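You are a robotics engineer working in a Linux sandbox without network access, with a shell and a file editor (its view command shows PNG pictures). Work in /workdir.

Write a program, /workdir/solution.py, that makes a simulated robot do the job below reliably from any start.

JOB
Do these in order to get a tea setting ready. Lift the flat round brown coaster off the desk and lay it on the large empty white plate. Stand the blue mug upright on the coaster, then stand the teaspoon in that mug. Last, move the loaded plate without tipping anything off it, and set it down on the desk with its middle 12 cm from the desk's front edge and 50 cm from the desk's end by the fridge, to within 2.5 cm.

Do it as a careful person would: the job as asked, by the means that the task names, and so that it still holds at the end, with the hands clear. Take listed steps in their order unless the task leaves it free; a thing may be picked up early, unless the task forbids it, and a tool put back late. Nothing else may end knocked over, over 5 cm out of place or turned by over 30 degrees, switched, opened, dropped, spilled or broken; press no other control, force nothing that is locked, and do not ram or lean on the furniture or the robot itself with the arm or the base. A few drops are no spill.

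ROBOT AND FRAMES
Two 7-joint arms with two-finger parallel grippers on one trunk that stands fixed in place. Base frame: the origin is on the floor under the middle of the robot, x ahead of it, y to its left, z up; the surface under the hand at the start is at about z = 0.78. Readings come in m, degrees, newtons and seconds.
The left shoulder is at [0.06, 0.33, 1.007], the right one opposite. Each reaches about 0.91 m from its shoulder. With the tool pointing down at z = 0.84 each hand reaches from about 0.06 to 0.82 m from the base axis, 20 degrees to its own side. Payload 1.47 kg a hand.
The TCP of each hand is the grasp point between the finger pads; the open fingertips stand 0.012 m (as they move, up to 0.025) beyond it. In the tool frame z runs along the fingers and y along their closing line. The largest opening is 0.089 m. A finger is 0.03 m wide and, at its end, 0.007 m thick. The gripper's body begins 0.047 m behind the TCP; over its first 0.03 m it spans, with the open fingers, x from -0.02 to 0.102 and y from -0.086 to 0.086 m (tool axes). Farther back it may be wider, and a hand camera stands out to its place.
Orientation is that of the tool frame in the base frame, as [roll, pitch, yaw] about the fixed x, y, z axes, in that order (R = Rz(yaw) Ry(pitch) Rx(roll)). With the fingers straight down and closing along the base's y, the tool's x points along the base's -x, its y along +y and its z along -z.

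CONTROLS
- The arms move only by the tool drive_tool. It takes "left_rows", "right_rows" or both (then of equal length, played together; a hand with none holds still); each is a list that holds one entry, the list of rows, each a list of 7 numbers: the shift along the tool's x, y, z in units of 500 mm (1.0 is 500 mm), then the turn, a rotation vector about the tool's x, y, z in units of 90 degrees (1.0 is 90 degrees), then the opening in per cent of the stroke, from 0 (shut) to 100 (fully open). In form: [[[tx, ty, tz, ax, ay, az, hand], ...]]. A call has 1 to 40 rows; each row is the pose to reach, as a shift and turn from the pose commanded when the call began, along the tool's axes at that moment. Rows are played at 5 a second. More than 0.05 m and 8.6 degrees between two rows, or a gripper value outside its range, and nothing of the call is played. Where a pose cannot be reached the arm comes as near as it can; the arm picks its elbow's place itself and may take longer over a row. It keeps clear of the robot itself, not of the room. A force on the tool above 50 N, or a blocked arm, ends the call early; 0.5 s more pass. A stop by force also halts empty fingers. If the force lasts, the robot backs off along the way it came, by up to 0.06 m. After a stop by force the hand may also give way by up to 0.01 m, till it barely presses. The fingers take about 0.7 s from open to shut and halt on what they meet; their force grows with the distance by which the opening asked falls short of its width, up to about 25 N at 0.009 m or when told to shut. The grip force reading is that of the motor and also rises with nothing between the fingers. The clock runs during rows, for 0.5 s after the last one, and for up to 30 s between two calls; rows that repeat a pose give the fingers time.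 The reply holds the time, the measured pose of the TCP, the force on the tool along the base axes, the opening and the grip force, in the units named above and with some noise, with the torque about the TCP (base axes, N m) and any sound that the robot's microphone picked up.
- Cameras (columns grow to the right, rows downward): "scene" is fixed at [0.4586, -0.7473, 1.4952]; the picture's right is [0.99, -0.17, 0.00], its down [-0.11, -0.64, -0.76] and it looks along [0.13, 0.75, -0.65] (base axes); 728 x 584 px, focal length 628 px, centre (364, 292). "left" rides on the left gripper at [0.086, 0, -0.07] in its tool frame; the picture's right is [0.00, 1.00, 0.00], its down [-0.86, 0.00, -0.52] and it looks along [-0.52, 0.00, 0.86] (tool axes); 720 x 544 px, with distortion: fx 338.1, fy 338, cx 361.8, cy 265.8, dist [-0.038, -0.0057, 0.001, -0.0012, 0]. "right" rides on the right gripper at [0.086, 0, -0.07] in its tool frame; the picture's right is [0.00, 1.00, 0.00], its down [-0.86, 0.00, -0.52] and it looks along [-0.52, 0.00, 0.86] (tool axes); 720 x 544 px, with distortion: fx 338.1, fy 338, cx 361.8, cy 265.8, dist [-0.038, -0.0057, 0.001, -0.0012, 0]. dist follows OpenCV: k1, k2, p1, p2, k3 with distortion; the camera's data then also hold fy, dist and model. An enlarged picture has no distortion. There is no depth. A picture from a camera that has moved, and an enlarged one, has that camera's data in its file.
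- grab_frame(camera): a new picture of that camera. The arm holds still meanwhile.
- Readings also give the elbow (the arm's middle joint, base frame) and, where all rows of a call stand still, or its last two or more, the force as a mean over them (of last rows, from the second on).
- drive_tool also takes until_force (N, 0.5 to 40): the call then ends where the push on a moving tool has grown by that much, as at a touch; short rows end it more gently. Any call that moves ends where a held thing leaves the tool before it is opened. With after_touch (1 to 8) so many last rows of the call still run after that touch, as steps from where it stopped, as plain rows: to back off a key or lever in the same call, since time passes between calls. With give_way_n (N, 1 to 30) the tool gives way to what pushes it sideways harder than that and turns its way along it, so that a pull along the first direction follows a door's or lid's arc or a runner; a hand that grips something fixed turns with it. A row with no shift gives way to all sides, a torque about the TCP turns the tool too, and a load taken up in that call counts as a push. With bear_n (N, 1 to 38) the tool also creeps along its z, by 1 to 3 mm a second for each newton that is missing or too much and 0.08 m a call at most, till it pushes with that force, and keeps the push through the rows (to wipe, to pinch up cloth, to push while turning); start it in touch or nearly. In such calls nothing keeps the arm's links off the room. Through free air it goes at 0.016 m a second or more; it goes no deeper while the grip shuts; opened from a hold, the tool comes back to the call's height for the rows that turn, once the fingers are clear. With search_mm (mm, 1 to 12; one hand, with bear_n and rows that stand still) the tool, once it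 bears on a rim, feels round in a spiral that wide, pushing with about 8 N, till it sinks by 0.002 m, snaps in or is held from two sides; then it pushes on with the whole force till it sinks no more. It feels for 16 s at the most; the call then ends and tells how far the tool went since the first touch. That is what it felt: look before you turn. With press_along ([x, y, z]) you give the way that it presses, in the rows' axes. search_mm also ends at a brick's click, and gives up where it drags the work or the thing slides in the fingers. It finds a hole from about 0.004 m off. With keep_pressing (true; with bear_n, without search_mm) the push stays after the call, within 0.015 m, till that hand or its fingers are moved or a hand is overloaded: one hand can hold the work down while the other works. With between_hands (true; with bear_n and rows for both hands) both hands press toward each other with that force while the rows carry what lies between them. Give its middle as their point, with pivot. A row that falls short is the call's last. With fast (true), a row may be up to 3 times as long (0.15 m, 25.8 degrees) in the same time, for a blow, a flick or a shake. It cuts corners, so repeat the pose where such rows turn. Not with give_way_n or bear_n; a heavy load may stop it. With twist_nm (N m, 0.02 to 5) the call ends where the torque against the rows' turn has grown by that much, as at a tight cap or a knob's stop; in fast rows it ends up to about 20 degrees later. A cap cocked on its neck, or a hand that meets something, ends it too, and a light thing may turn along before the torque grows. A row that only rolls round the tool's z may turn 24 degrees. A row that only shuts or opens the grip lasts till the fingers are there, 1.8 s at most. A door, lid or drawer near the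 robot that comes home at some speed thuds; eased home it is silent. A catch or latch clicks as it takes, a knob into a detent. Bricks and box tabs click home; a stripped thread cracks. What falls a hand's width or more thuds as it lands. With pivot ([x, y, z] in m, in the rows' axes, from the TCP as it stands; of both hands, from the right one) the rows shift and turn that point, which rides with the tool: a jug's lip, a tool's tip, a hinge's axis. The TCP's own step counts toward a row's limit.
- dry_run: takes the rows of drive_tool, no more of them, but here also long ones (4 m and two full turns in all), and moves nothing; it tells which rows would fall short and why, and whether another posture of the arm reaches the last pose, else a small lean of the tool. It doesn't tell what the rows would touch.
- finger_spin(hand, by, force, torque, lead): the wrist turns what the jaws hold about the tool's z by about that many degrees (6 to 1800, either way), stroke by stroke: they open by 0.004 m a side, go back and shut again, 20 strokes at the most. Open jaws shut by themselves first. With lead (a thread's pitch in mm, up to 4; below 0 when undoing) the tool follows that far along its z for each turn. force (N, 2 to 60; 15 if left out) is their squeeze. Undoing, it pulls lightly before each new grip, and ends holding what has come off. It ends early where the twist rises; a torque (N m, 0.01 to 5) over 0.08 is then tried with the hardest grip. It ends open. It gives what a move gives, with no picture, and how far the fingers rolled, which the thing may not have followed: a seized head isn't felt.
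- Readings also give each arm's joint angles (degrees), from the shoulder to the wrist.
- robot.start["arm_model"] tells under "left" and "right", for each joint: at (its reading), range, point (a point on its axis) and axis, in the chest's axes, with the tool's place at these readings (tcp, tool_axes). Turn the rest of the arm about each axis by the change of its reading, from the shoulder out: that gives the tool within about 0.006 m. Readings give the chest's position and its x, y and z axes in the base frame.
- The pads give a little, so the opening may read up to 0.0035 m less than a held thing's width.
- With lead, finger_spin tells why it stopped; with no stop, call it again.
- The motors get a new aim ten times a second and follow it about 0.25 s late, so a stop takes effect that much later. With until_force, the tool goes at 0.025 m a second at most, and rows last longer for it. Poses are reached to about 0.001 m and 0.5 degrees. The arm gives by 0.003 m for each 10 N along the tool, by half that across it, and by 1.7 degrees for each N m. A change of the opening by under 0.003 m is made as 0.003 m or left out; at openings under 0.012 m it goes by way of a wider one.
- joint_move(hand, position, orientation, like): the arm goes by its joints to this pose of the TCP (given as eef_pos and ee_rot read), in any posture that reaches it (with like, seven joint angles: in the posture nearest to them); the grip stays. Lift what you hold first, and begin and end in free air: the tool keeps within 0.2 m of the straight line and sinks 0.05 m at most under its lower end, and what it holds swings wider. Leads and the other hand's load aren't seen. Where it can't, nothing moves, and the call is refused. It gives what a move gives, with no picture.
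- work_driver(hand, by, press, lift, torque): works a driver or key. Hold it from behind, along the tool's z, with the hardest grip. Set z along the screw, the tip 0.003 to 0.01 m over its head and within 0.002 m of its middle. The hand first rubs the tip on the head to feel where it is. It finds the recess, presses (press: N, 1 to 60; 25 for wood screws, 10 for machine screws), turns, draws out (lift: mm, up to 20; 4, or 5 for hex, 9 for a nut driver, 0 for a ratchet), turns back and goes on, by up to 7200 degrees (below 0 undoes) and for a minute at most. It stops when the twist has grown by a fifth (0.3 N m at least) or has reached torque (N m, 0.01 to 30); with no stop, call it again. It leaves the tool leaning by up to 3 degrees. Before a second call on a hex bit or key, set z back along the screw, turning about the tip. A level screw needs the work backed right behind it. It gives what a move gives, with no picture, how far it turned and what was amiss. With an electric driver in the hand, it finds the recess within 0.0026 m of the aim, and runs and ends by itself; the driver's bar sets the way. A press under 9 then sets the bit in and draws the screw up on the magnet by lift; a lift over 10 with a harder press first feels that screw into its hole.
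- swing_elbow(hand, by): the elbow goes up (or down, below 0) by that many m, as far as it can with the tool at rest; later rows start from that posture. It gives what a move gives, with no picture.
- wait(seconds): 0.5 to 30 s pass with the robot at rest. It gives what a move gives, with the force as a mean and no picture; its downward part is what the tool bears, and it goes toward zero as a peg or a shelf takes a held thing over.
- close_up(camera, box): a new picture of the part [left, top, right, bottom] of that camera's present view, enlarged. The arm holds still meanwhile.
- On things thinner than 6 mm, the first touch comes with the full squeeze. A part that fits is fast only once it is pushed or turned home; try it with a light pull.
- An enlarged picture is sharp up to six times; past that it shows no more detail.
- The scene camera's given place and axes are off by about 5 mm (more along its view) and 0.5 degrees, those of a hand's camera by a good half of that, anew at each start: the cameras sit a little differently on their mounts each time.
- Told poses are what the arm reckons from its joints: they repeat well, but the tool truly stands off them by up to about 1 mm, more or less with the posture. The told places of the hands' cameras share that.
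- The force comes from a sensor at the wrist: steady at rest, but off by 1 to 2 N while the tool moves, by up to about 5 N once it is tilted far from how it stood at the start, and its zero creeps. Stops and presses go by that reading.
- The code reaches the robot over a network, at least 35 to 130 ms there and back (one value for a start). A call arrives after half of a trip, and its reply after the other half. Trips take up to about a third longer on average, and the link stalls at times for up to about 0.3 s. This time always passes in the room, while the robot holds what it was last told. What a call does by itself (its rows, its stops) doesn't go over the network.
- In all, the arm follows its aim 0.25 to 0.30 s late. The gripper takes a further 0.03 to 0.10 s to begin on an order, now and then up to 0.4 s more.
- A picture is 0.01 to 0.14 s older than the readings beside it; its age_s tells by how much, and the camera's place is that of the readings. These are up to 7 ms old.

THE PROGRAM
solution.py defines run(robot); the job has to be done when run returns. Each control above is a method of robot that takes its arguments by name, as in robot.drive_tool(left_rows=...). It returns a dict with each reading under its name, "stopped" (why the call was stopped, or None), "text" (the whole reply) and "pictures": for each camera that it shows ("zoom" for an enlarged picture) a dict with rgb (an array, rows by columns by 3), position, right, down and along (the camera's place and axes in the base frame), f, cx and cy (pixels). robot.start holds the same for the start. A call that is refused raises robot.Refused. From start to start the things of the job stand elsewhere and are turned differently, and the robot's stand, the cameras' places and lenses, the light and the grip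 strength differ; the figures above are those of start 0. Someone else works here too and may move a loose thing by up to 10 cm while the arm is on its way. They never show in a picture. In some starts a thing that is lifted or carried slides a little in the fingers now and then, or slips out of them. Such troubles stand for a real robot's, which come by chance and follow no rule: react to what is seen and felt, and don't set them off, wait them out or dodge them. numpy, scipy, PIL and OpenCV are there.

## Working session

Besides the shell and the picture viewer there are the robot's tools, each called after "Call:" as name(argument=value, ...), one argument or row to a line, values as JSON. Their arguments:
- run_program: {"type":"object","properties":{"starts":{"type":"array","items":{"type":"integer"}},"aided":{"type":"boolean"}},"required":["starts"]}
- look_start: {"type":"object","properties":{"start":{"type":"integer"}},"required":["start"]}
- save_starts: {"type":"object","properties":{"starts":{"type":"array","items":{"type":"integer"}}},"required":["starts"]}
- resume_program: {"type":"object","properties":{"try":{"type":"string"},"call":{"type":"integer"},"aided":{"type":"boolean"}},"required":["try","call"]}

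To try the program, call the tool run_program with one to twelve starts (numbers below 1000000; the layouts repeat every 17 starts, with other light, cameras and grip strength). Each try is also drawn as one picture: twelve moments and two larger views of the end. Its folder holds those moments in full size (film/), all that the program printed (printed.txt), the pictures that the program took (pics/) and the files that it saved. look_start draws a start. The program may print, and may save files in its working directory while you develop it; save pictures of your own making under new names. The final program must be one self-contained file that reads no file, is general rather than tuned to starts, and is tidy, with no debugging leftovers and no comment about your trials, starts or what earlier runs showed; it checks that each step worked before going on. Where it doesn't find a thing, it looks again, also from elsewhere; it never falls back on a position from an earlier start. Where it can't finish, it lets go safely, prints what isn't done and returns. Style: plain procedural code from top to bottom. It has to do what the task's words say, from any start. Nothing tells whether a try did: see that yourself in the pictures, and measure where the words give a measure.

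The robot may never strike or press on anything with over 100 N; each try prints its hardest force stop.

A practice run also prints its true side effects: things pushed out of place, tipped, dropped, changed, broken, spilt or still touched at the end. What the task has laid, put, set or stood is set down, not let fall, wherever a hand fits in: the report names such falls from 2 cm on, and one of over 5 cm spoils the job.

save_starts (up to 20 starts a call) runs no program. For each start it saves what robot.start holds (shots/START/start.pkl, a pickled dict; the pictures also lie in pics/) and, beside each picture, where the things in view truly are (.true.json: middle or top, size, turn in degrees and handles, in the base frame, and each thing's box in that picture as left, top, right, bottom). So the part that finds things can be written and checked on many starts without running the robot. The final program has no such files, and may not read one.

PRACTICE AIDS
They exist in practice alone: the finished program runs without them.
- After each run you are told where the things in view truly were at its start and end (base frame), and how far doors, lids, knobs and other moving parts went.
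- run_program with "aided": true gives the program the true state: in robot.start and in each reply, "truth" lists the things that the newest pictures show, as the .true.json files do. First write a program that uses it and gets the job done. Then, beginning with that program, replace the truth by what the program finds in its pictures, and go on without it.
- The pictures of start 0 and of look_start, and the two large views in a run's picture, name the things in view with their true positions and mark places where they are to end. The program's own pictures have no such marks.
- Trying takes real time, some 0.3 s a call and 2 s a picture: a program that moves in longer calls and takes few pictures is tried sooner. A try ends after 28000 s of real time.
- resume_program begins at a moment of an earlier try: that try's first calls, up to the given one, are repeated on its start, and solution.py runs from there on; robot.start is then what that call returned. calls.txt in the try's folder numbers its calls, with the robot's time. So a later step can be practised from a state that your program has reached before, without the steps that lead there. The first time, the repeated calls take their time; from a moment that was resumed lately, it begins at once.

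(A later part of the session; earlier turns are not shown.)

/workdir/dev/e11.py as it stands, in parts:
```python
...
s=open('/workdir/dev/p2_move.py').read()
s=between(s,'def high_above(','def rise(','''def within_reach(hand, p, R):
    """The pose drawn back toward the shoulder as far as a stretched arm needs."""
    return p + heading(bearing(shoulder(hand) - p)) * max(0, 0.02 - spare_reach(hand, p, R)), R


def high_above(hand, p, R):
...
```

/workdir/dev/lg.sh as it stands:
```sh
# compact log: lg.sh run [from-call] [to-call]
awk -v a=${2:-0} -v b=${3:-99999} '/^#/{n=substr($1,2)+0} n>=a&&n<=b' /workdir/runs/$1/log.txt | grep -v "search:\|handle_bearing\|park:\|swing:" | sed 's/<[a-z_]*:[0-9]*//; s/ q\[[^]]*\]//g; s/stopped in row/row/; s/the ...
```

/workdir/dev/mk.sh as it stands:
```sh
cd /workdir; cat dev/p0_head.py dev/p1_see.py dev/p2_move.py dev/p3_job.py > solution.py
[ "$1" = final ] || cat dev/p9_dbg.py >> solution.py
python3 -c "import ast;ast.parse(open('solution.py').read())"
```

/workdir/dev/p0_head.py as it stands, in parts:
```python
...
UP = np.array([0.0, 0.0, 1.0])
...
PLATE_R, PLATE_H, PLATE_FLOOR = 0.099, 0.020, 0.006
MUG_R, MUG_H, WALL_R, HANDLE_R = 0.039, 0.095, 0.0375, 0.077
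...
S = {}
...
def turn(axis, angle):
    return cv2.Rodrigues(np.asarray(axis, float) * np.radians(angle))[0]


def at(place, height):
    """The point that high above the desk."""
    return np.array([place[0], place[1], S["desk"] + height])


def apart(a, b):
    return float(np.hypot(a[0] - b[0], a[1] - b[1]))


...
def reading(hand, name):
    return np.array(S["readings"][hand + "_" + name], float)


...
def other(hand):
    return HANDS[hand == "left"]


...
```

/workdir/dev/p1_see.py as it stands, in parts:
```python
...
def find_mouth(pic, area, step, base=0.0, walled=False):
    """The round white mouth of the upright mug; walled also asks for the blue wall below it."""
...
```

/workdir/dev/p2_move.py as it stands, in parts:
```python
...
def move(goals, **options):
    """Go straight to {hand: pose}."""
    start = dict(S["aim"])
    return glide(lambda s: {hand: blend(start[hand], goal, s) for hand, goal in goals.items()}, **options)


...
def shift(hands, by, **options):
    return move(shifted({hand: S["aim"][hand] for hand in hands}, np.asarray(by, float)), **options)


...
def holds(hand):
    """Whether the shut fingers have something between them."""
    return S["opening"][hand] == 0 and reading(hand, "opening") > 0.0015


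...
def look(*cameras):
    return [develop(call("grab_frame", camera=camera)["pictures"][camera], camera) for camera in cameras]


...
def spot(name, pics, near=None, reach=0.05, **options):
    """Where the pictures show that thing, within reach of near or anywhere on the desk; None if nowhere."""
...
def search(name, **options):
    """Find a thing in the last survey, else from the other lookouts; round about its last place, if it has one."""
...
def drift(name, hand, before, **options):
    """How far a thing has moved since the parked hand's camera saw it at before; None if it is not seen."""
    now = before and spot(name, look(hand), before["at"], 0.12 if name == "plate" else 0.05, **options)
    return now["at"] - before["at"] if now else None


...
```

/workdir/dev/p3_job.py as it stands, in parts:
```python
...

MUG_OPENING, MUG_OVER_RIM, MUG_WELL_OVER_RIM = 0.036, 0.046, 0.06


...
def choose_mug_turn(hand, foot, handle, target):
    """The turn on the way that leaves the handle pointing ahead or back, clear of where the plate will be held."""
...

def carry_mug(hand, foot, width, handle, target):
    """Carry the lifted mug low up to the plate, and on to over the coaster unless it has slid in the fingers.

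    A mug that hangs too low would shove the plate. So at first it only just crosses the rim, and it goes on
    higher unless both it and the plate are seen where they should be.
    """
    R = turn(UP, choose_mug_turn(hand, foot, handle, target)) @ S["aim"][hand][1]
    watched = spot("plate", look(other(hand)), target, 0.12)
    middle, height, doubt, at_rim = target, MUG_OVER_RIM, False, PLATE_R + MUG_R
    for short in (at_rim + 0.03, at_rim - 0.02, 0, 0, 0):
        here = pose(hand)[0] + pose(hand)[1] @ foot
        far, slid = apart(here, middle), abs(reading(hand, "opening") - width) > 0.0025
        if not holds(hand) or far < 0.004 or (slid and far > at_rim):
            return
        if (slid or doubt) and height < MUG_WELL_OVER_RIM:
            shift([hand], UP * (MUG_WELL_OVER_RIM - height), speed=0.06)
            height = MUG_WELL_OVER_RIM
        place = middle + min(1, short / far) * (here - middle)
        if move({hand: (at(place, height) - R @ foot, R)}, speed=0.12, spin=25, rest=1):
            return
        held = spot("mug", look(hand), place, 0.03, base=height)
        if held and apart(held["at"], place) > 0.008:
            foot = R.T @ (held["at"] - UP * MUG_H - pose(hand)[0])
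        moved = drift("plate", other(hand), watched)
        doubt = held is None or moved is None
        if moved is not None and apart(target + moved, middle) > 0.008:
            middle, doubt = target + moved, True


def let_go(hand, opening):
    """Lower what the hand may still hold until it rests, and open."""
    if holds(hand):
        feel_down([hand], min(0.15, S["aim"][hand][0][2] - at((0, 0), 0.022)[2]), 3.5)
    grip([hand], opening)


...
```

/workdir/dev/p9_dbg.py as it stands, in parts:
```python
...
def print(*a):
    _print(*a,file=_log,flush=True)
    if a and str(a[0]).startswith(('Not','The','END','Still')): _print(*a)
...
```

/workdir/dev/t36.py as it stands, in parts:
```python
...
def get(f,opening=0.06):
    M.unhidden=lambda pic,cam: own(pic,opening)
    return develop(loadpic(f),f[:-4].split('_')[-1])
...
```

```bash
cd /workdir && for r in 046_start500 046_start511; do echo == $r; grep -v "search:\|handle_bearing\|park:\|swing:" runs/$r/log.txt | sed '/take_spoon/,$d' | sed -n '/take_mug/,$p' | grep "T mug\|T side\|carry_mug\|TXT\|feel_down\|inspect_setting\|choose_mug_h\|NONE" | sed 's/<[a-z_]*:[0-9]*//; s/ q\[[^]]*\]//g; s/np.float64//g' | cut -c1-130 | uniq | head -52; done
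```

```text
== 046_start500
   choose choose_mug_hold ('left', -26.08836557839784, 60, -1, 0.0)
      T mug [0.936, 0.178, 0.828] 90.0 tilt 0 [0.78, 0.875]
      T mug [0.93, 0.181, 0.86] 89.0 tilt 2 [0.811, 0.91]
   see plate carry_mug:1037 r #72 [0.798 -0.020] 0.92 err [3 -3]
      T mug [0.912, 0.138, 0.87] 50.0 tilt 2 [0.821, 0.919]
#73 t109 carry_mug:1048 l p[0.8665 0.1153 0.9288] F[-0.1 -0.9 -2.0] o0.0089 
      TXT left hand out of reach, approached as far as the arm can: row 11 (row 11: the arm is stretched; short by 0.003 m and 4.0
      T mug [0.912, 0.139, 0.828] 50.0 tilt 1 [0.779, 0.877]
#74 t113 feel_down:547 l p[0.8665 0.1157 0.8857] F[0.6 -0.9 -0.9] o0.0085 STOP stopped in row 20 (left hand): the force on the too
   choose choose_mug_hold ('left', -13.394526683832519, 60, -1, 0.0)
   choose choose_mug_hold ('left', -13.618785911988368, 60, -1, 0.0)
      T mug [0.906, 0.139, 0.86] 46.0 tilt 2 [0.81, 0.91]
   see plate carry_mug:1037 r #94 [0.798 -0.020] 0.93 err [3 -3]
      T mug [0.908, 0.131, 0.871] 29.0 tilt 2 [0.822, 0.921]
#95 t139 carry_mug:1048 l p[0.8706 0.0958 0.9302] F[-0.2 -0.1 -2.1] o0.0085 
   see mug carry_mug:1050 l #96 [0.893 0.124] 0.72 err [2 2]
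   see plate drift:675 r #97 [0.799 -0.019] 0.92 err [4 -2]
      T mug [0.877, 0.094, 0.87] 31.0 tilt 1 [0.821, 0.92]
#98 t141 carry_mug:1048 l p[0.8401 0.0559 0.9298] F[0.0 -0.3 -2.0] o0.0081 
   see mug carry_mug:1050 l #99 [0.862 0.084] 0.72 err [1 -0]
   see plate drift:675 r #100 [0.799 -0.021] 0.91 err [4 -4]
      T mug [0.807, 0.0, 0.871] 31.0 tilt 1 [0.822, 0.92]
#101 t143 carry_mug:1048 l p[0.7703 -0.0379 0.9307] F[0.2 -0.3 -2.4] o0.0081 
   see mug carry_mug:1050 l #102 [0.773 -0.009] 0.76 err [-17 0]
   see plate drift:675 r #103 [0.799 -0.021] 0.67 err [4 -4]
      T mug [0.826, -0.003, 0.871] 31.0 tilt 1 [0.822, 0.921]
#104 t145 carry_mug:1048 l p[0.7894 -0.0412 0.9309] F[-0.1 -0.6 -2.1] o0.0081 
   see mug carry_mug:1050 l #105 [0.793 -0.013] 0.76 err [-17 -0]
   see plate drift:675 r #106 [0.799 -0.021] 0.68 err [4 -4]
      T mug [0.827, -0.003, 0.84] 31.0 tilt 1 [0.791, 0.888]
#107 t149 feel_down:547 l p[0.7894 -0.0416 0.8988] F[-0.5 -1.1 -0.6] o0.0078 STOP stopped in row 17 (left hand): the force on the 
   see plate inspect_setting:1079 r #117 [0.798 -0.017] 0.82 err [3 -0]
   see mug inspect_setting:1079 r #117 [0.814 -0.012] 0.81 err [3 1]
   choose choose_mug_hold ('right', 23.08533524264889, 35, -1, 0.0)
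   choose choose_mug_hold ('right', 22.842733170268538, 35, 1, 0.0)
      T mug [0.829, -0.003, 0.84] 38.0 tilt 0 [0.792, 0.888]
      T mug [0.821, -0.006, 0.862] 38.0 tilt 1 [0.814, 0.91]
   see plate carry_mug:1037 l #132 [0.793 -0.009] 0.60 err [-2 8]
      T mug [0.822, -0.004, 0.873] 40.0 tilt 1 [0.824, 0.922]
#133 t179 carry_mug:1048 r p[0.7868 0.0136 0.9270] F[0.1 -0.5 -3.1] o0.0100 
   see mug carry_mug:1050 r #134 [0.812 -0.018] 0.81 err [4 -2]
   see plate drift:675 l #135 [0.794 -0.008] 0.60 err [-1 9]
#136 t181 carry_mug:1048 r p[0.7868 0.0135 0.9266] F[0.1 -0.6 -2.7] o0.0096 
   see mug carry_mug:1050 r #137 [0.811 -0.018] 0.80 err [4 -2]
   see plate drift:675 l #138 [0.794 -0.008] 0.62 err [-1 9]
      T mug [0.81, -0.003, 0.872] 40.0 tilt 2 [0.823, 0.922]
#139 t182 carry_mug:1048 r p[0.7739 0.0151 0.9262] F[0.2 -0.6 -2.9] o0.0096 
   see mug carry_mug:1050 r #140 [0.797 -0.016] 0.78 err [2 -1]
   see plate drift:675 l #141 [0.794 -0.008] 0.59 err [-1 9]
      T mug [0.81, -0.002, 0.841] 40.0 tilt 2 [0.792, 0.891]
#142 t186 feel_down:547 r p[0.7738 0.0155 0.8947] F[0.1 -0.3 -1.2] o0.0096 STOP stopped in row 16 (right hand): the force on the t
      T mug [0.81, 0.0, 0.84] 43.0 tilt 0 [0.792, 0.887]
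== 046_start511
   choose choose_mug_hold ('left', -20.967284640616114, 20, 1, 0.0)
      T mug [0.727, 0.076, 0.828] 148.0 tilt 1 [0.78, 0.877]
      T mug [0.72, 0.078, 0.863] 148.0 tilt 1 [0.814, 0.912]
   see plate carry_mug:1037 r #51 [0.530 0.060] 0.86 err [4 1]
      T mug [0.701, 0.094, 0.829] 147.0 tilt 14 [0.769, 0.89]
#52 t75 carry_mug:1048 l p[0.7048 0.0993 0.9202] F[-0.4 0.1 0.1] o0.0000 STOP stopped in row 4 (left hand): the held thing left th
      T mug [0.711, 0.086, 0.827] 145.0 tilt 0 [0.78, 0.875]
   choose choose_mug_hold ('left', -20.783628811673964, 20, 1, 0.0)
   choose choose_mug_hold ('left', -20.879408511916644, 20, 1, 0.0)
      T mug [0.713, 0.084, 0.828] 148.0 tilt 0 [0.78, 0.875]
      T mug [0.706, 0.088, 0.862] 148.0 tilt 1 [0.814, 0.91]
   see plate carry_mug:1037 r #72 [0.530 0.060] 0.87 err [4 1]
      T mug [0.679, 0.085, 0.873] 149.0 tilt 0 [0.825, 0.921]
#73 t100 carry_mug:1048 l p[0.7039 0.1096 0.9190] F[-0.2 0.0 -2.8] o0.0100 
   see mug carry_mug:1050 l #74 [0.698 0.078] 0.79 err [2 3]
   see plate drift:675 r #75 [0.529 0.058] 0.87 err [3 -1]
      T mug [0.63, 0.08, 0.873] 149.0 tilt 0 [0.825, 0.921]
#76 t102 carry_mug:1048 l p[0.6545 0.1039 0.9189] F[-0.2 0.1 -3.1] o0.0100 
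   see mug carry_mug:1050 l #77 [0.653 0.069] 0.80 err [6 -1]
   see plate drift:675 r #78 [0.529 0.058] 0.87 err [3 -1]
      T mug [0.512, 0.067, 0.873] 149.0 tilt 0 [0.825, 0.921]
#79 t105 carry_mug:1048 l p[0.5369 0.0914 0.9191] F[-0.1 0.1 -3.0] o0.0100 
   see mug carry_mug:1050 l #80 [0.534 0.057] 0.80 err [6 -1]
   see plate drift:675 r #81 [0.531 0.058] 0.58 err [5 -1]
      T mug [0.512, 0.067, 0.84] 149.0 tilt 0 [0.792, 0.888]
#82 t109 feel_down:547 l p[0.5368 0.0912 0.8854] F[-0.3 0.0 -1.9] o0.0100 STOP stopped in row 16 (left hand): the force on the too
   see plate inspect_setting:1079 l #92 [0.529 0.055] 0.80 err [3 -4]
   see mug inspect_setting:1079 l #92 [0.530 0.055] 0.77 err [2 -2]
   see plate inspect_setting:1079 l #97 [0.529 0.055] 0.79 err [3 -4]
   see mug inspect_setting:1079 l #97 [0.531 0.055] 0.77 err [2 -2]
```

```bash
cd /workdir && python3 - <<'EOF'
import glob,re,numpy as np
n=0
for f in sorted(glob.glob('runs/0[2-4]*/log.txt')):
    run=f.split('/')[1]
    if run<'022' or run.startswith('044'): continue
    L=open(f).read().split('\n'); seq=[]; mug=None; co=None; r0=None
    for l in L:
        m=re.search(r'T mug \[(\S+), (\S+), \S+\] (\S+) tilt (\S+)',l)
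        if m: y=np.radians(float(m[3])); mug=np.array([float(m[1]),float(m[2])])-0.019*np.array([np.cos(y),np.sin(y)]); tilt=m[4]
        m=re.search(r'T coaster \[(\S+), (\S+), ',l)
        if m: co=np.array([float(m[1]),float(m[2])])
        m=re.match(r'#\d+ t\d+ (take_mug|carry_mug)\S* \w p\[(\S+) (\S+) ',l)
        if m:
            p=np.array([float(m[2]),float(m[3])])
            if m[1]=='take_mug': seq=[]
        m=re.match(r'   see mug carry_mug\S* \w #\d+ \[\S+ \S+\] \S+ err \[(\S+) (\S+)\]',l)
        if m: seq.append((round(np.hypot(float(m[1]),float(m[2]))),round(np.linalg.norm(mug-co)*1e3),tilt))
        if 'let_go' in l and l.startswith('#') and seq:
            n+=1; end=np.linalg.norm(mug-co)*1e3
            near=[s for s in seq if s[1]<40]
            if len(near)>1 and near[0][1]!=near[-1][1] or max(s[0] for s in seq)>8 or 10<end<60: print(run,'(look error, true distance to coaster, tilt)',seq,'end %.0f'%end)
            seq=[]
print(n)
EOF
```

```text
022_start104 (look error, true distance to coaster, tilt) [(7, 172, '1'), (7, 8, '1'), (6, 2, '1')] end 2
022_start106 (look error, true distance to coaster, tilt) [(7, 162, '7'), (8, 14, '7')] end 13
022_start106 (look error, true distance to coaster, tilt) [(3, 20, '1'), (2, 9, '1')] end 10
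022_start110 (look error, true distance to coaster, tilt) [(3, 161, '2'), (4, 10, '2')] end 11
023_start123 (look error, true distance to coaster, tilt) [(8, 169, '9'), (12, 10, '12')] end 10
023_start123 (look error, true distance to coaster, tilt) [(4, 18, '1'), (8, 7, '5')] end 6
023_start219 (look error, true distance to coaster, tilt) [(7, 166, '1'), (9, 4, '1')] end 3
024_start221 (look error, true distance to coaster, tilt) [(11, 172, '6'), (13, 5, '6')] end 4
024_start245 (look error, true distance to coaster, tilt) [(8, 170, '2'), (9, 8, '2')] end 7
030_start250 (look error, true distance to coaster, tilt) [(10, 170, '2')] end 170
034_start1012 (look error, true distance to coaster, tilt) [(11, 166, '3'), (9, 13, '3')] end 14
046_start500 (look error, true distance to coaster, tilt) [(3, 169, '2'), (1, 121, '1'), (17, 5, '1'), (17, 18, '1')] end 19
046_start500 (look error, true distance to coaster, tilt) [(4, 15, '1'), (4, 15, '1'), (2, 3, '2')] end 4
046_start508 (look error, true distance to coaster, tilt) [(13, 168, '2')] end 169
046_start508 (look error, true distance to coaster, tilt) [(9, 165, '0'), (9, 117, '0'), (9, 5, '0')] end 5
96
```

```bash
cd /workdir && cat > dev/t41.py <<'EOF'
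import sys; sys.path.insert(0,'/workdir/dev')
from t36 import *
P='/workdir/runs/037_start4016/pics/'
S.update({'desk':0.78,'desk colour':{},'last':{},'corner':np.array([0.34,0.62,0.78]),'inward':np.array([1.,0,0]),'along':np.array([0,-1.,0])})
get(P+'000_left.png',0.0888)
for n,c in(('102',(0.53,0.012)),('106',(0.441,-0.131))):
    pic=get(P+n+'_left.png',0.008)
    print(n,[(b,round(h['score'],2),np.round(h['at'][:2]-c,3).tolist()) for b in(0.044,0.036,0.028,0.02,0.012) for h in [find_mouth(pic,(c[0]-.03,c[0]+.03,c[1]-.03,c[1]+.03),0.0012,b)]])
EOF
python3 dev/t41.py; python3 - <<'EOF'
import pickle,numpy as np
R=pickle.load(open('/workdir/dev/held.pkl','rb'))
s=sorted((round(float(r[5][5]),2),round(r[4]*1e3)) for r in R); print('score at nominal height, lowest point mm:',s[:12])
EOF
```

```text
score at nominal height, lowest point mm: [(0.7, 42), (0.72, 42), (0.73, 43), (0.73, 43), (0.74, 26), (0.74, 39), (0.75, 31), (0.75, 43), (0.76, 38), (0.76, 38), (0.76, 38), (0.76, 38)]Traceback (most recent call last):
  File "/workdir/dev/t41.py", line 5, in <module>
    get(P+'000_left.png',0.0888)
    ~~~^^^^^^^^^^^^^^^^^^^^^^^^^
  File "/workdir/dev/t36.py", line 18, in get
    return develop(loadpic(f),f[:-4].split('_')[-1])
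  File "/workdir/solution.py", line 1433, in develop
    _D['pics'].append({'pic':{k:v for k,v in pic.items() if k!='rgb'},'camera':camera,'n':_D['n'],'readings':{k:v for k,v in S['readings'].items() if k not in('pictures','truth','arm_model')},'truth':dict(_D['truth']),'jpg':cv2.imencode('.png',pic['rgb'])[1] if 0 else None})
                                                                                                                             ~^^^^^^^^^^^^
KeyError: 'readings'
```

```bash
cd /workdir && sh dev/mk.sh final && python3 dev/t41.py; rm -f log.txt
```

```text
102 [(0.044, 0.42, [0.022, 0.005]), (0.036, 0.45, [0.018, 0.004]), (0.028, 0.51, [0.003, 0.005]), (0.02, 0.58, [-0.001, 0.003]), (0.012, 0.71, [0.0, 0.003])]
106 [(0.044, 0.35, [0.017, 0.009]), (0.036, 0.41, [0.015, 0.007]), (0.028, 0.45, [0.006, 0.007]), (0.02, 0.6, [0.003, 0.006]), (0.012, 0.7, [-0.002, 0.005])]
```

```bash
cd /workdir && python3 - <<'EOF'
f='dev/p3_job.py'; s=open(f).read()
def between(a,b,new):
    global s
    i=s.index(a); j=s.index(b,i); s=s[:i]+new+s[j:]
s=s.replace('MUG_WELL_OVER_RIM = 0.036, 0.046, 0.06\n','MUG_WELL_OVER_RIM = 0.036, 0.046, 0.066\n')
between('def carry_mug','def let_go','''def carry_mug(hand, foot, width, handle, target):
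    """Carry the lifted mug low up to the plate, and on to over the coaster unless it has slid in the fingers.

    A mug that hangs too low would shove the plate. So at first it only just crosses the rim, and it goes on
    higher unless both it and the plate are seen where they should be.
    """
    p, lifted = S["aim"][hand]
    place, angle = p + lifted @ foot, choose_mug_turn(hand, foot, handle, target)
    watched = spot("plate", look(other(hand)), target, 0.12)
    whole_way, at_rim = apart(place, target), PLATE_R + MUG_R
    middle, height, in_place, plate_stayed = target, MUG_OVER_RIM, True, True
    for short in (at_rim + 0.03, at_rim - 0.02, 0, 0, 0):
        far = apart(place, middle)
        slid = not in_place or abs(reading(hand, "opening") - width) > 0.0025
        if not holds(hand) or far < 0.004 or (slid and far > at_rim):
            return
        if (slid or not plate_stayed) and height < MUG_WELL_OVER_RIM:
            shift([hand], UP * (MUG_WELL_OVER_RIM - height), speed=0.06)
            height = MUG_WELL_OVER_RIM
        place = middle + min(1, short / far) * (place - middle)
        R = turn(UP, angle * max(0, 1 - short / whole_way)) @ lifted
        if move({hand: (at(place, height) - R @ foot, R)}, speed=0.12, spin=25, rest=1):
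            return
        in_place = spot("mug", look(hand), place, 0.03, base=height) is not None
        moved = drift("plate", other(hand), watched)
        plate_stayed = moved is not None and apart(target + moved, middle) < 0.008
        if moved is not None and not plate_stayed:
            middle = target + moved


''')
open(f,'w').write(s)
EOF
sh dev/mk.sh
```

```text
(no output)
```

Call:
run_program(
  starts=[512,513,514,515,516,517,518,519,520,521,522,523],
  aided=true,
)

```text
start 512: the program ran to its end; ended at 246 s after 163 calls; force stops 0; side effects: none; picture: runs/047_start512/film.png
truly, at the start (base frame, m): coaster middle [0.464, 0.274, 0.783], turned 6.0 degrees; side plate middle [0.486, 0.008, 0.79], turned 82.0 degrees; mug middle [0.913, 0.317, 0.827], turned 19.0 degrees; teaspoon middle [0.547, -0.304, 0.787], turned 79.0 degrees; desk top fridge end top [0.69, 0.26, 0.78], turned -90.0 degrees
truly, at the end (base frame, m): coaster middle [0.456, 0.176, 0.789], turned 8.0 degrees; side plate middle [0.458, 0.174, 0.79], turned 83.0 degrees; mug middle [0.473, 0.173, 0.84], turned -14.0 degrees; teaspoon middle [0.458, 0.197, 0.861], turned -86.0 degrees; desk top fridge end top [0.69, 0.26, 0.78], turned -90.0 degrees; lid middle [0.73, -0.5, 0.978], turned -82.0 degrees; green rag middle [0.453, 0.559, 0.787], its own corners [[0.347, 0.631, 0.783], [0.349, 0.616, 0.79], [0.526, 0.65, 0.79], [0.525, 0.653, 0.783]], 53% lying open; plum drink bottle middle [0.73, -0.5, 0.881], turned -82.0 degrees
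truly, parts that move: chair seat turns from 0 (shut) to 360 (open) degrees: 0 at the start, 0 to 0 on the way, 0 at the end; surface cleaner bottle trigger turns from 0 (shut) to 20 (open) degrees: -0 at the start, -0 to -0 on the way, -0 at the end
The tea setting is ready.
END calls 163 t 246.0

start 513: the program ran to its end; ended at 261 s after 175 calls; force stops 0; side effects: none; picture: runs/047_start513/film.png
truly, at the start (base frame, m): coaster middle [0.495, 0.188, 0.783], turned -59.0 degrees; side plate middle [0.585, -0.082, 0.79], turned -171.0 degrees; mug middle [0.824, 0.156, 0.827], turned -13.0 degrees; teaspoon middle [0.65, -0.508, 0.787], turned -8.0 degrees; desk top fridge end top [0.69, 0.16, 0.78], turned -90.0 degrees
truly, at the end (base frame, m): coaster middle [0.46, 0.068, 0.789], turned -57.0 degrees; side plate middle [0.46, 0.071, 0.79], turned -171.0 degrees; mug middle [0.474, 0.06, 0.84], turned -29.0 degrees; teaspoon middle [0.461, 0.089, 0.862], turned -111.0 degrees; desk top fridge end top [0.69, 0.16, 0.78], turned -90.0 degrees; green rag middle [0.453, 0.459, 0.787], its own corners [[0.347, 0.531, 0.783], [0.349, 0.516, 0.79], [0.526, 0.55, 0.79], [0.525, 0.553, 0.783]], 53% lying open; lid middle [0.73, -0.6, 0.978], turned -82.0 degrees
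truly, parts that move: chair seat turns from 0 (shut) to 360 (open) degrees: 0 at the start, 0 to 0 on the way, 0 at the end
The tea setting is ready.
END calls 175 t 261.1

start 514: the program ran to its end; ended at 256 s after 177 calls; force stops 0; side effects: none; picture: runs/047_start514/film.png
truly, at the start (base frame, m): coaster middle [0.536, 0.283, 0.783], turned 141.0 degrees; side plate middle [0.428, -0.131, 0.79], turned 86.0 degrees; mug middle [0.722, 0.2, 0.827], turned -134.0 degrees; teaspoon middle [0.485, -0.456, 0.787], turned -88.0 degrees; desk top fridge end top [0.69, 0.21, 0.78], turned -90.0 degrees
truly, at the end (base frame, m): coaster middle [0.461, 0.131, 0.789], turned 139.0 degrees; side plate middle [0.46, 0.127, 0.79], turned 86.0 degrees; mug middle [0.439, 0.133, 0.84], turned -177.0 degrees; teaspoon middle [0.458, 0.155, 0.862], turned -103.0 degrees; desk top fridge end top [0.69, 0.21, 0.78], turned -90.0 degrees; green rag middle [0.453, 0.509, 0.787], its own corners [[0.347, 0.581, 0.783], [0.349, 0.566, 0.79], [0.526, 0.6, 0.79], [0.525, 0.603, 0.783]], 53% lying open; lid middle [0.73, -0.55, 0.978], turned -82.0 degrees; plum drink bottle middle [0.73, -0.55, 0.881], turned -82.0 degrees
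truly, parts that move: chair seat turns from 0 (shut) to 360 (open) degrees: 0 at the start, 0 to 0 on the way, 0 at the end
The tea setting is ready.
END calls 177 t 256.2

start 515: the program ran to its end; ended at 251 s after 164 calls; force stops 0; side effects: none; picture: runs/047_start515/film.png
truly, at the start (base frame, m): coaster middle [0.575, 0.21, 0.783], turned 61.0 degrees; side plate middle [0.576, -0.081, 0.79], turned 2.0 degrees; mug middle [0.803, 0.191, 0.827], turned -158.0 degrees; teaspoon middle [0.445, -0.272, 0.787], turned 31.0 degrees; desk top fridge end top [0.69, 0.21, 0.78], turned -90.0 degrees
truly, at the end (base frame, m): coaster middle [0.464, 0.12, 0.789], turned 62.0 degrees; side plate middle [0.464, 0.122, 0.79], turned 2.0 degrees; mug middle [0.444, 0.121, 0.84], turned -180.0 degrees; teaspoon middle [0.465, 0.143, 0.863], turned -109.0 degrees; desk top fridge end top [0.69, 0.21, 0.78], turned -90.0 degrees; green rag middle [0.453, 0.509, 0.787], its own corners [[0.347, 0.581, 0.783], [0.349, 0.566, 0.79], [0.526, 0.6, 0.79], [0.525, 0.603, 0.783]], 53% lying open; plum drink bottle middle [0.73, -0.55, 0.881], turned -82.0 degrees
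truly, parts that move: wide desk drawer slides from 0 (shut) to 340 (open) mm: 0 at the start, 0 to 0 on the way, 0 at the end; chair seat turns from 0 (shut) to 360 (open) degrees: 0 at the start, 0 to 0 on the way, 0 at the end; top desk drawer slides from 0 (shut) to 340 (open) mm: 0 at the start, 0 to 0 on the way, 0 at the end; middle desk drawer slides from 0 (shut) to 340 (open) mm: 0 at the start, 0 to 0 on the way, 0 at the end
The tea setting is ready.
END calls 164 t 250.9

start 516: the program ran to its end; ended at 237 s after 159 calls; force stops 0; side effects: none; picture: runs/047_start516/film.png
truly, at the start (base frame, m): coaster middle [0.486, 0.264, 0.783], turned 139.0 degrees; side plate middle [0.608, -0.02, 0.79], turned 6.0 degrees; mug middle [0.79, 0.223, 0.827], turned 42.0 degrees; teaspoon middle [0.597, -0.197, 0.787], turned 165.0 degrees; desk top fridge end top [0.69, 0.26, 0.78], turned -90.0 degrees
truly, at the end (base frame, m): coaster middle [0.455, 0.17, 0.789], turned 149.0 degrees; side plate middle [0.458, 0.17, 0.79], turned 16.0 degrees; mug middle [0.468, 0.18, 0.84], turned 29.0 degrees; teaspoon middle [0.453, 0.193, 0.863], turned -88.0 degrees; desk top fridge end top [0.69, 0.26, 0.78], turned -90.0 degrees; lid middle [0.73, -0.5, 0.978], turned -82.0 degrees; green rag middle [0.453, 0.559, 0.787], its own corners [[0.347, 0.631, 0.783], [0.349, 0.616, 0.79], [0.526, 0.65, 0.79], [0.525, 0.653, 0.783]], 53% lying open; plum drink bottle middle [0.73, -0.5, 0.881], turned -82.0 degrees
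truly, parts that move: wide desk drawer slides from 0 (shut) to 340 (open) mm: 0 at the start, 0 to 0 on the way, 0 at the end; chair seat turns from 0 (shut) to 360 (open) degrees: 0 at the start, 0 to 0 on the way, 0 at the end
The tea setting is ready.
END calls 159 t 236.8

start 517: the program ran to its end; ended at 250 s after 161 calls; force stops 0; side effects: none; picture: runs/047_start517/film.png
truly, at the start (base frame, m): coaster middle [0.673, 0.167, 0.783], turned 167.0 degrees; side plate middle [0.795, -0.017, 0.79], turned -179.0 degrees; mug middle [0.934, 0.175, 0.827], turned 90.0 degrees; teaspoon middle [0.492, -0.273, 0.787], turned 41.0 degrees; desk top fridge end top [0.74, 0.26, 0.78], turned -90.0 degrees
truly, at the end (base frame, m): coaster middle [0.51, 0.165, 0.789], turned -169.0 degrees; side plate middle [0.508, 0.166, 0.79], turned -159.0 degrees; mug middle [0.519, 0.18, 0.84], turned 55.0 degrees; teaspoon middle [0.509, 0.186, 0.862], turned -86.0 degrees; desk top fridge end top [0.74, 0.26, 0.78], turned -90.0 degrees; green rag middle [0.503, 0.559, 0.787], its own corners [[0.397, 0.631, 0.783], [0.399, 0.616, 0.79], [0.576, 0.65, 0.79], [0.575, 0.653, 0.783]], 53% lying open
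truly, parts that move: wide desk drawer slides from 0 (shut) to 340 (open) mm: 0 at the start, 0 to 0 on the way, 0 at the end; chair seat turns from 0 (shut) to 360 (open) degrees: 0 at the start, 0 to 0 on the way, 0 at the end; top desk drawer slides from 0 (shut) to 340 (open) mm: 0 at the start, 0 to 0 on the way, 0 at the end; middle desk drawer slides from 0 (shut) to 340 (open) mm: 0 at the start, 0 to 0 on the way, 0 at the end
The tea setting is ready.
END calls 161 t 250.4

start 518: the program ran to its end; ended at 240 s after 159 calls; force stops 0; side effects: none; picture: runs/047_start518/film.png
truly, at the start (base frame, m): coaster middle [0.463, 0.182, 0.783], turned -155.0 degrees; side plate middle [0.622, -0.034, 0.79], turned -95.0 degrees; mug middle [0.929, 0.256, 0.827], turned -152.0 degrees; teaspoon middle [0.437, -0.323, 0.787], turned -170.0 degrees; desk top fridge end top [0.69, 0.21, 0.78], turned -90.0 degrees
truly, at the end (base frame, m): coaster middle [0.462, 0.121, 0.789], turned -154.0 degrees; side plate middle [0.462, 0.12, 0.79], turned -96.0 degrees; mug middle [0.448, 0.118, 0.84], turned -176.0 degrees; teaspoon middle [0.471, 0.139, 0.862], turned -100.0 degrees; desk top fridge end top [0.69, 0.21, 0.78], turned -90.0 degrees; green rag middle [0.453, 0.509, 0.787], its own corners [[0.346, 0.581, 0.783], [0.349, 0.566, 0.79], [0.526, 0.6, 0.79], [0.525, 0.603, 0.783]], 53% lying open; plum drink bottle middle [0.73, -0.55, 0.881], turned -82.0 degrees
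truly, parts that move: chair seat turns from 0 (shut) to 360 (open) degrees: 0 at the start, 0 to 0 on the way, 0 at the end; top desk drawer slides from 0 (shut) to 340 (open) mm: 0 at the start, 0 to 0 on the way, 0 at the end
The tea setting is ready.
END calls 159 t 239.5

start 519: the program ran to its end; ended at 275 s after 180 calls; force stops 0; side effects: none; picture: runs/047_start519/film.png
truly, at the start (base frame, m): coaster middle [0.635, 0.304, 0.783], turned -149.0 degrees; side plate middle [0.536, -0.048, 0.79], turned 1.0 degrees; mug middle [0.744, 0.145, 0.827], turned 88.0 degrees; teaspoon middle [0.398, -0.308, 0.787], turned -127.0 degrees; desk top fridge end top [0.69, 0.21, 0.78], turned -90.0 degrees
truly, at the end (base frame, m): coaster middle [0.464, 0.122, 0.789], turned -148.0 degrees; side plate middle [0.461, 0.119, 0.79], turned 1.0 degrees; mug middle [0.481, 0.132, 0.84], turned 30.0 degrees; teaspoon middle [0.468, 0.144, 0.862], turned -101.0 degrees; desk top fridge end top [0.69, 0.21, 0.78], turned -90.0 degrees; green rag middle [0.453, 0.509, 0.787], its own corners [[0.346, 0.581, 0.783], [0.349, 0.566, 0.79], [0.526, 0.6, 0.79], [0.525, 0.603, 0.783]], 53% lying open; lid middle [0.73, -0.55, 0.978], turned -82.0 degrees; plum drink bottle middle [0.73, -0.55, 0.881], turned -82.0 degrees
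truly, parts that move: wide desk drawer slides from 0 (shut) to 340 (open) mm: 0 at the start, 0 to 0 on the way, 0 at the end; chair seat turns from 0 (shut) to 360 (open) degrees: 0 at the start, 0 to 0 on the way, 0 at the end
The tea setting is ready.
END calls 180 t 275.2

start 520: the program ran to its end; ended at 457 s after 284 calls; force stops 0; side effects: none; picture: runs/047_start520/film.png
truly, at the start (base frame, m): coaster middle [0.448, 0.234, 0.783], turned -124.0 degrees; side plate middle [0.519, -0.07, 0.79], turned -5.0 degrees; mug middle [0.829, 0.07, 0.827], turned -122.0 degrees; teaspoon middle [0.504, -0.436, 0.787], turned 25.0 degrees; desk top fridge end top [0.69, 0.21, 0.78], turned -90.0 degrees; green rag middle [0.453, 0.509, 0.787], its own corners [[0.347, 0.581, 0.783], [0.349, 0.566, 0.79], [0.526, 0.6, 0.79], [0.525, 0.603, 0.783]], 53% lying open
truly, at the end (base frame, m): coaster middle [0.456, 0.119, 0.789], turned -123.0 degrees; side plate middle [0.454, 0.121, 0.79], turned -4.0 degrees; mug middle [0.44, 0.108, 0.84], turned -146.0 degrees; teaspoon middle [0.46, 0.144, 0.865], turned -101.0 degrees; desk top fridge end top [0.69, 0.21, 0.78], turned -90.0 degrees; green rag middle [0.453, 0.509, 0.787], its own corners [[0.347, 0.581, 0.783], [0.349, 0.566, 0.79], [0.526, 0.6, 0.79], [0.525, 0.603, 0.783]], 53% lying open; lid middle [0.73, -0.55, 0.978], turned -82.0 degrees; plum drink bottle middle [0.73, -0.55, 0.881], turned -82.0 degrees
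truly, parts that move: chair seat turns from 0 (shut) to 360 (open) degrees: 0 at the start, 0 to 0 on the way, 0 at the end
The tea setting is ready.
END calls 284 t 456.9

start 521: the program ran to its end; ended at 272 s after 180 calls; force stops 0; side effects: none; picture: runs/047_start521/film.png
truly, at the start (base frame, m): coaster middle [0.44, 0.109, 0.783], turned 8.0 degrees; side plate middle [0.676, 0.11, 0.79], turned 95.0 degrees; mug middle [0.642, 0.345, 0.827], turned -128.0 degrees; teaspoon middle [0.548, -0.374, 0.787], turned -175.0 degrees; desk top fridge end top [0.69, 0.21, 0.78], turned -90.0 degrees
truly, at the end (base frame, m): coaster middle [0.458, 0.117, 0.789], turned 9.0 degrees; side plate middle [0.458, 0.124, 0.79], turned 95.0 degrees; mug middle [0.444, 0.103, 0.84], turned -149.0 degrees; teaspoon middle [0.464, 0.128, 0.861], turned -73.0 degrees; desk top fridge end top [0.69, 0.21, 0.78], turned -90.0 degrees; green rag middle [0.453, 0.509, 0.787], its own corners [[0.347, 0.581, 0.783], [0.349, 0.566, 0.79], [0.526, 0.6, 0.79], [0.525, 0.603, 0.783]], 53% lying open; lid middle [0.73, -0.55, 0.978], turned -82.0 degrees; plum drink bottle middle [0.73, -0.55, 0.881], turned -82.0 degrees
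truly, parts that move: chair seat turns from 0 (shut) to 360 (open) degrees: 0 at the start, 0 to 0 on the way, 0 at the end; top desk drawer slides from 0 (shut) to 340 (open) mm: 0 at the start, 0 to 0 on the way, 0 at the end
The tea setting is ready.
END calls 180 t 271.8

start 522: the program ran to its end; ended at 268 s after 175 calls; force stops 0; side effects: none; picture: runs/047_start522/film.png
truly, at the start (base frame, m): coaster middle [0.431, 0.072, 0.783], turned -150.0 degrees; side plate middle [0.736, -0.041, 0.79], turned 82.0 degrees; mug middle [0.665, 0.273, 0.827], turned -1.0 degrees; teaspoon middle [0.414, -0.153, 0.787], turned -134.0 degrees; desk top fridge end top [0.69, 0.26, 0.78], turned -90.0 degrees
truly, at the end (base frame, m): coaster middle [0.46, 0.174, 0.789], turned -124.0 degrees; side plate middle [0.459, 0.177, 0.79], turned 107.0 degrees; mug middle [0.481, 0.169, 0.84], turned 1.0 degrees; teaspoon middle [0.463, 0.184, 0.861], turned -105.0 degrees; desk top fridge end top [0.69, 0.26, 0.78], turned -90.0 degrees; lid middle [0.73, -0.5, 0.978], turned -82.0 degrees; green rag middle [0.453, 0.559, 0.787], its own corners [[0.347, 0.631, 0.783], [0.349, 0.616, 0.79], [0.526, 0.65, 0.79], [0.525, 0.653, 0.783]], 53% lying open; plum drink bottle middle [0.73, -0.5, 0.881], turned -82.0 degrees
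truly, parts that move: chair seat turns from 0 (shut) to 360 (open) degrees: 0 at the start, 0 to 0 on the way, 0 at the end
The tea setting is ready.
END calls 175 t 268.4

start 523: the program ran to its end; ended at 286 s after 183 calls; force stops 0; side effects: none; picture: runs/047_start523/film.png
truly, at the start (base frame, m): coaster middle [0.423, 0.014, 0.783], turned -85.0 degrees; side plate middle [0.706, -0.049, 0.79], turned 10.0 degrees; mug middle [0.594, 0.198, 0.827], turned 5.0 degrees; teaspoon middle [0.487, -0.458, 0.787], turned 78.0 degrees; desk top fridge end top [0.69, 0.21, 0.78], turned -90.0 degrees
truly, at the end (base frame, m): coaster middle [0.457, 0.124, 0.789], turned -75.0 degrees; side plate middle [0.455, 0.122, 0.79], turned 19.0 degrees; mug middle [0.478, 0.128, 0.84], turned 1.0 degrees; teaspoon middle [0.464, 0.149, 0.863], turned -99.0 degrees; desk top fridge end top [0.69, 0.21, 0.78], turned -90.0 degrees; green rag middle [0.453, 0.509, 0.787], its own corners [[0.347, 0.581, 0.783], [0.349, 0.566, 0.79], [0.526, 0.6, 0.79], [0.525, 0.603, 0.783]], 53% lying open; lid middle [0.73, -0.55, 0.978], turned -82.0 degrees; plum drink bottle middle [0.73, -0.55, 0.881], turned -82.0 degrees
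truly, parts that move: chair seat turns from 0 (shut) to 360 (open) degrees: 0 at the start, 0 to 0 on the way, 0 at the end
The tea setting is ready.
END calls 183 t 285.6
```

```bash
cd /workdir && python3 dev/sum.py 047 | grep -v "fallen teaspoon.*NONE" | cut -c1-150
```

```text
047_start512 c1 m1 s1 p1 slide0 off c3 m2 streak 0.1 0.09 0.29 0.26 0.23 0.23
047_start513 c1 m2 s1 p1 slide0 off c3 m4 streak 0.08 0.09 0.27 0.28 0.18 0.19
      mug take_mug:1004<stand_mug:1103 l #46 NONE
047_start514 c2 m1 s1 p1 slide0 off c4 m4 streak 0.1 0.1 0.3 0.27 0.21 0.21
      coaster locate:818<settle_pair:828 lr #17 NONE
047_start515 c1 m1 s1 p1 slide0 off c2 m1 streak 0.08 0.08 0.27 0.26 0.24 0.22
047_start516 c1 m1 s1 p1 slide0 off c4 m3 streak 0.07 0.08 0.25 0.28 0.23 0.24
047_start517 c1 m1 s1 p1 slide0 off c2 m1 streak 0.07 0.07 0.27 0.27 0.29 0.28
047_start518 c1 m1 s1 p1 slide0 off c1 m6 streak 0.09 0.09 0.28 0.27 0.18 0.19
047_start519 c2 m1 s1 p1 slide0 off c4 m1 streak 0.08 0.08 0.29 0.28 0.2 0.21
      coaster locate:818<settle_pair:839 lr #22 NONE
047_start520 c1 m1 s5 p1 slide0 off c3 m1 streak 0.09 0.08 0.09 0.09 0.09 0.09 0.09 0.29 0.31 0.24 0.24
      #94 go_between  row 35 (right hand): the held thing left the too
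      #119 go_between  row 11 (right hand): the held thing left the too
      #145 go_between  row 17 (right hand): the held thing left the too
      #191 go_between  row 17 (right hand): the held thing left the too
047_start521 c1 m1 s2 p1 slide0 off c6 m6 streak 0.09 0.08 0.07 0.37 0.37 0.33 0.3
      teaspoon at hand take_spoon:1136<stand_spoon:1291 r #85 NONE
047_start522 c2 m1 s1 p1 slide0 off c3 m6 streak 0.06 0.06 0.28 0.3 0.33 0.32
047_start523 c1 m1 s2 p1 slide0 off c3 m5 streak 0.08 0.07 0.07 0.25 0.25 0.16 0.18
      #90 go_between  row 7 (right hand): the held thing left the tool
```

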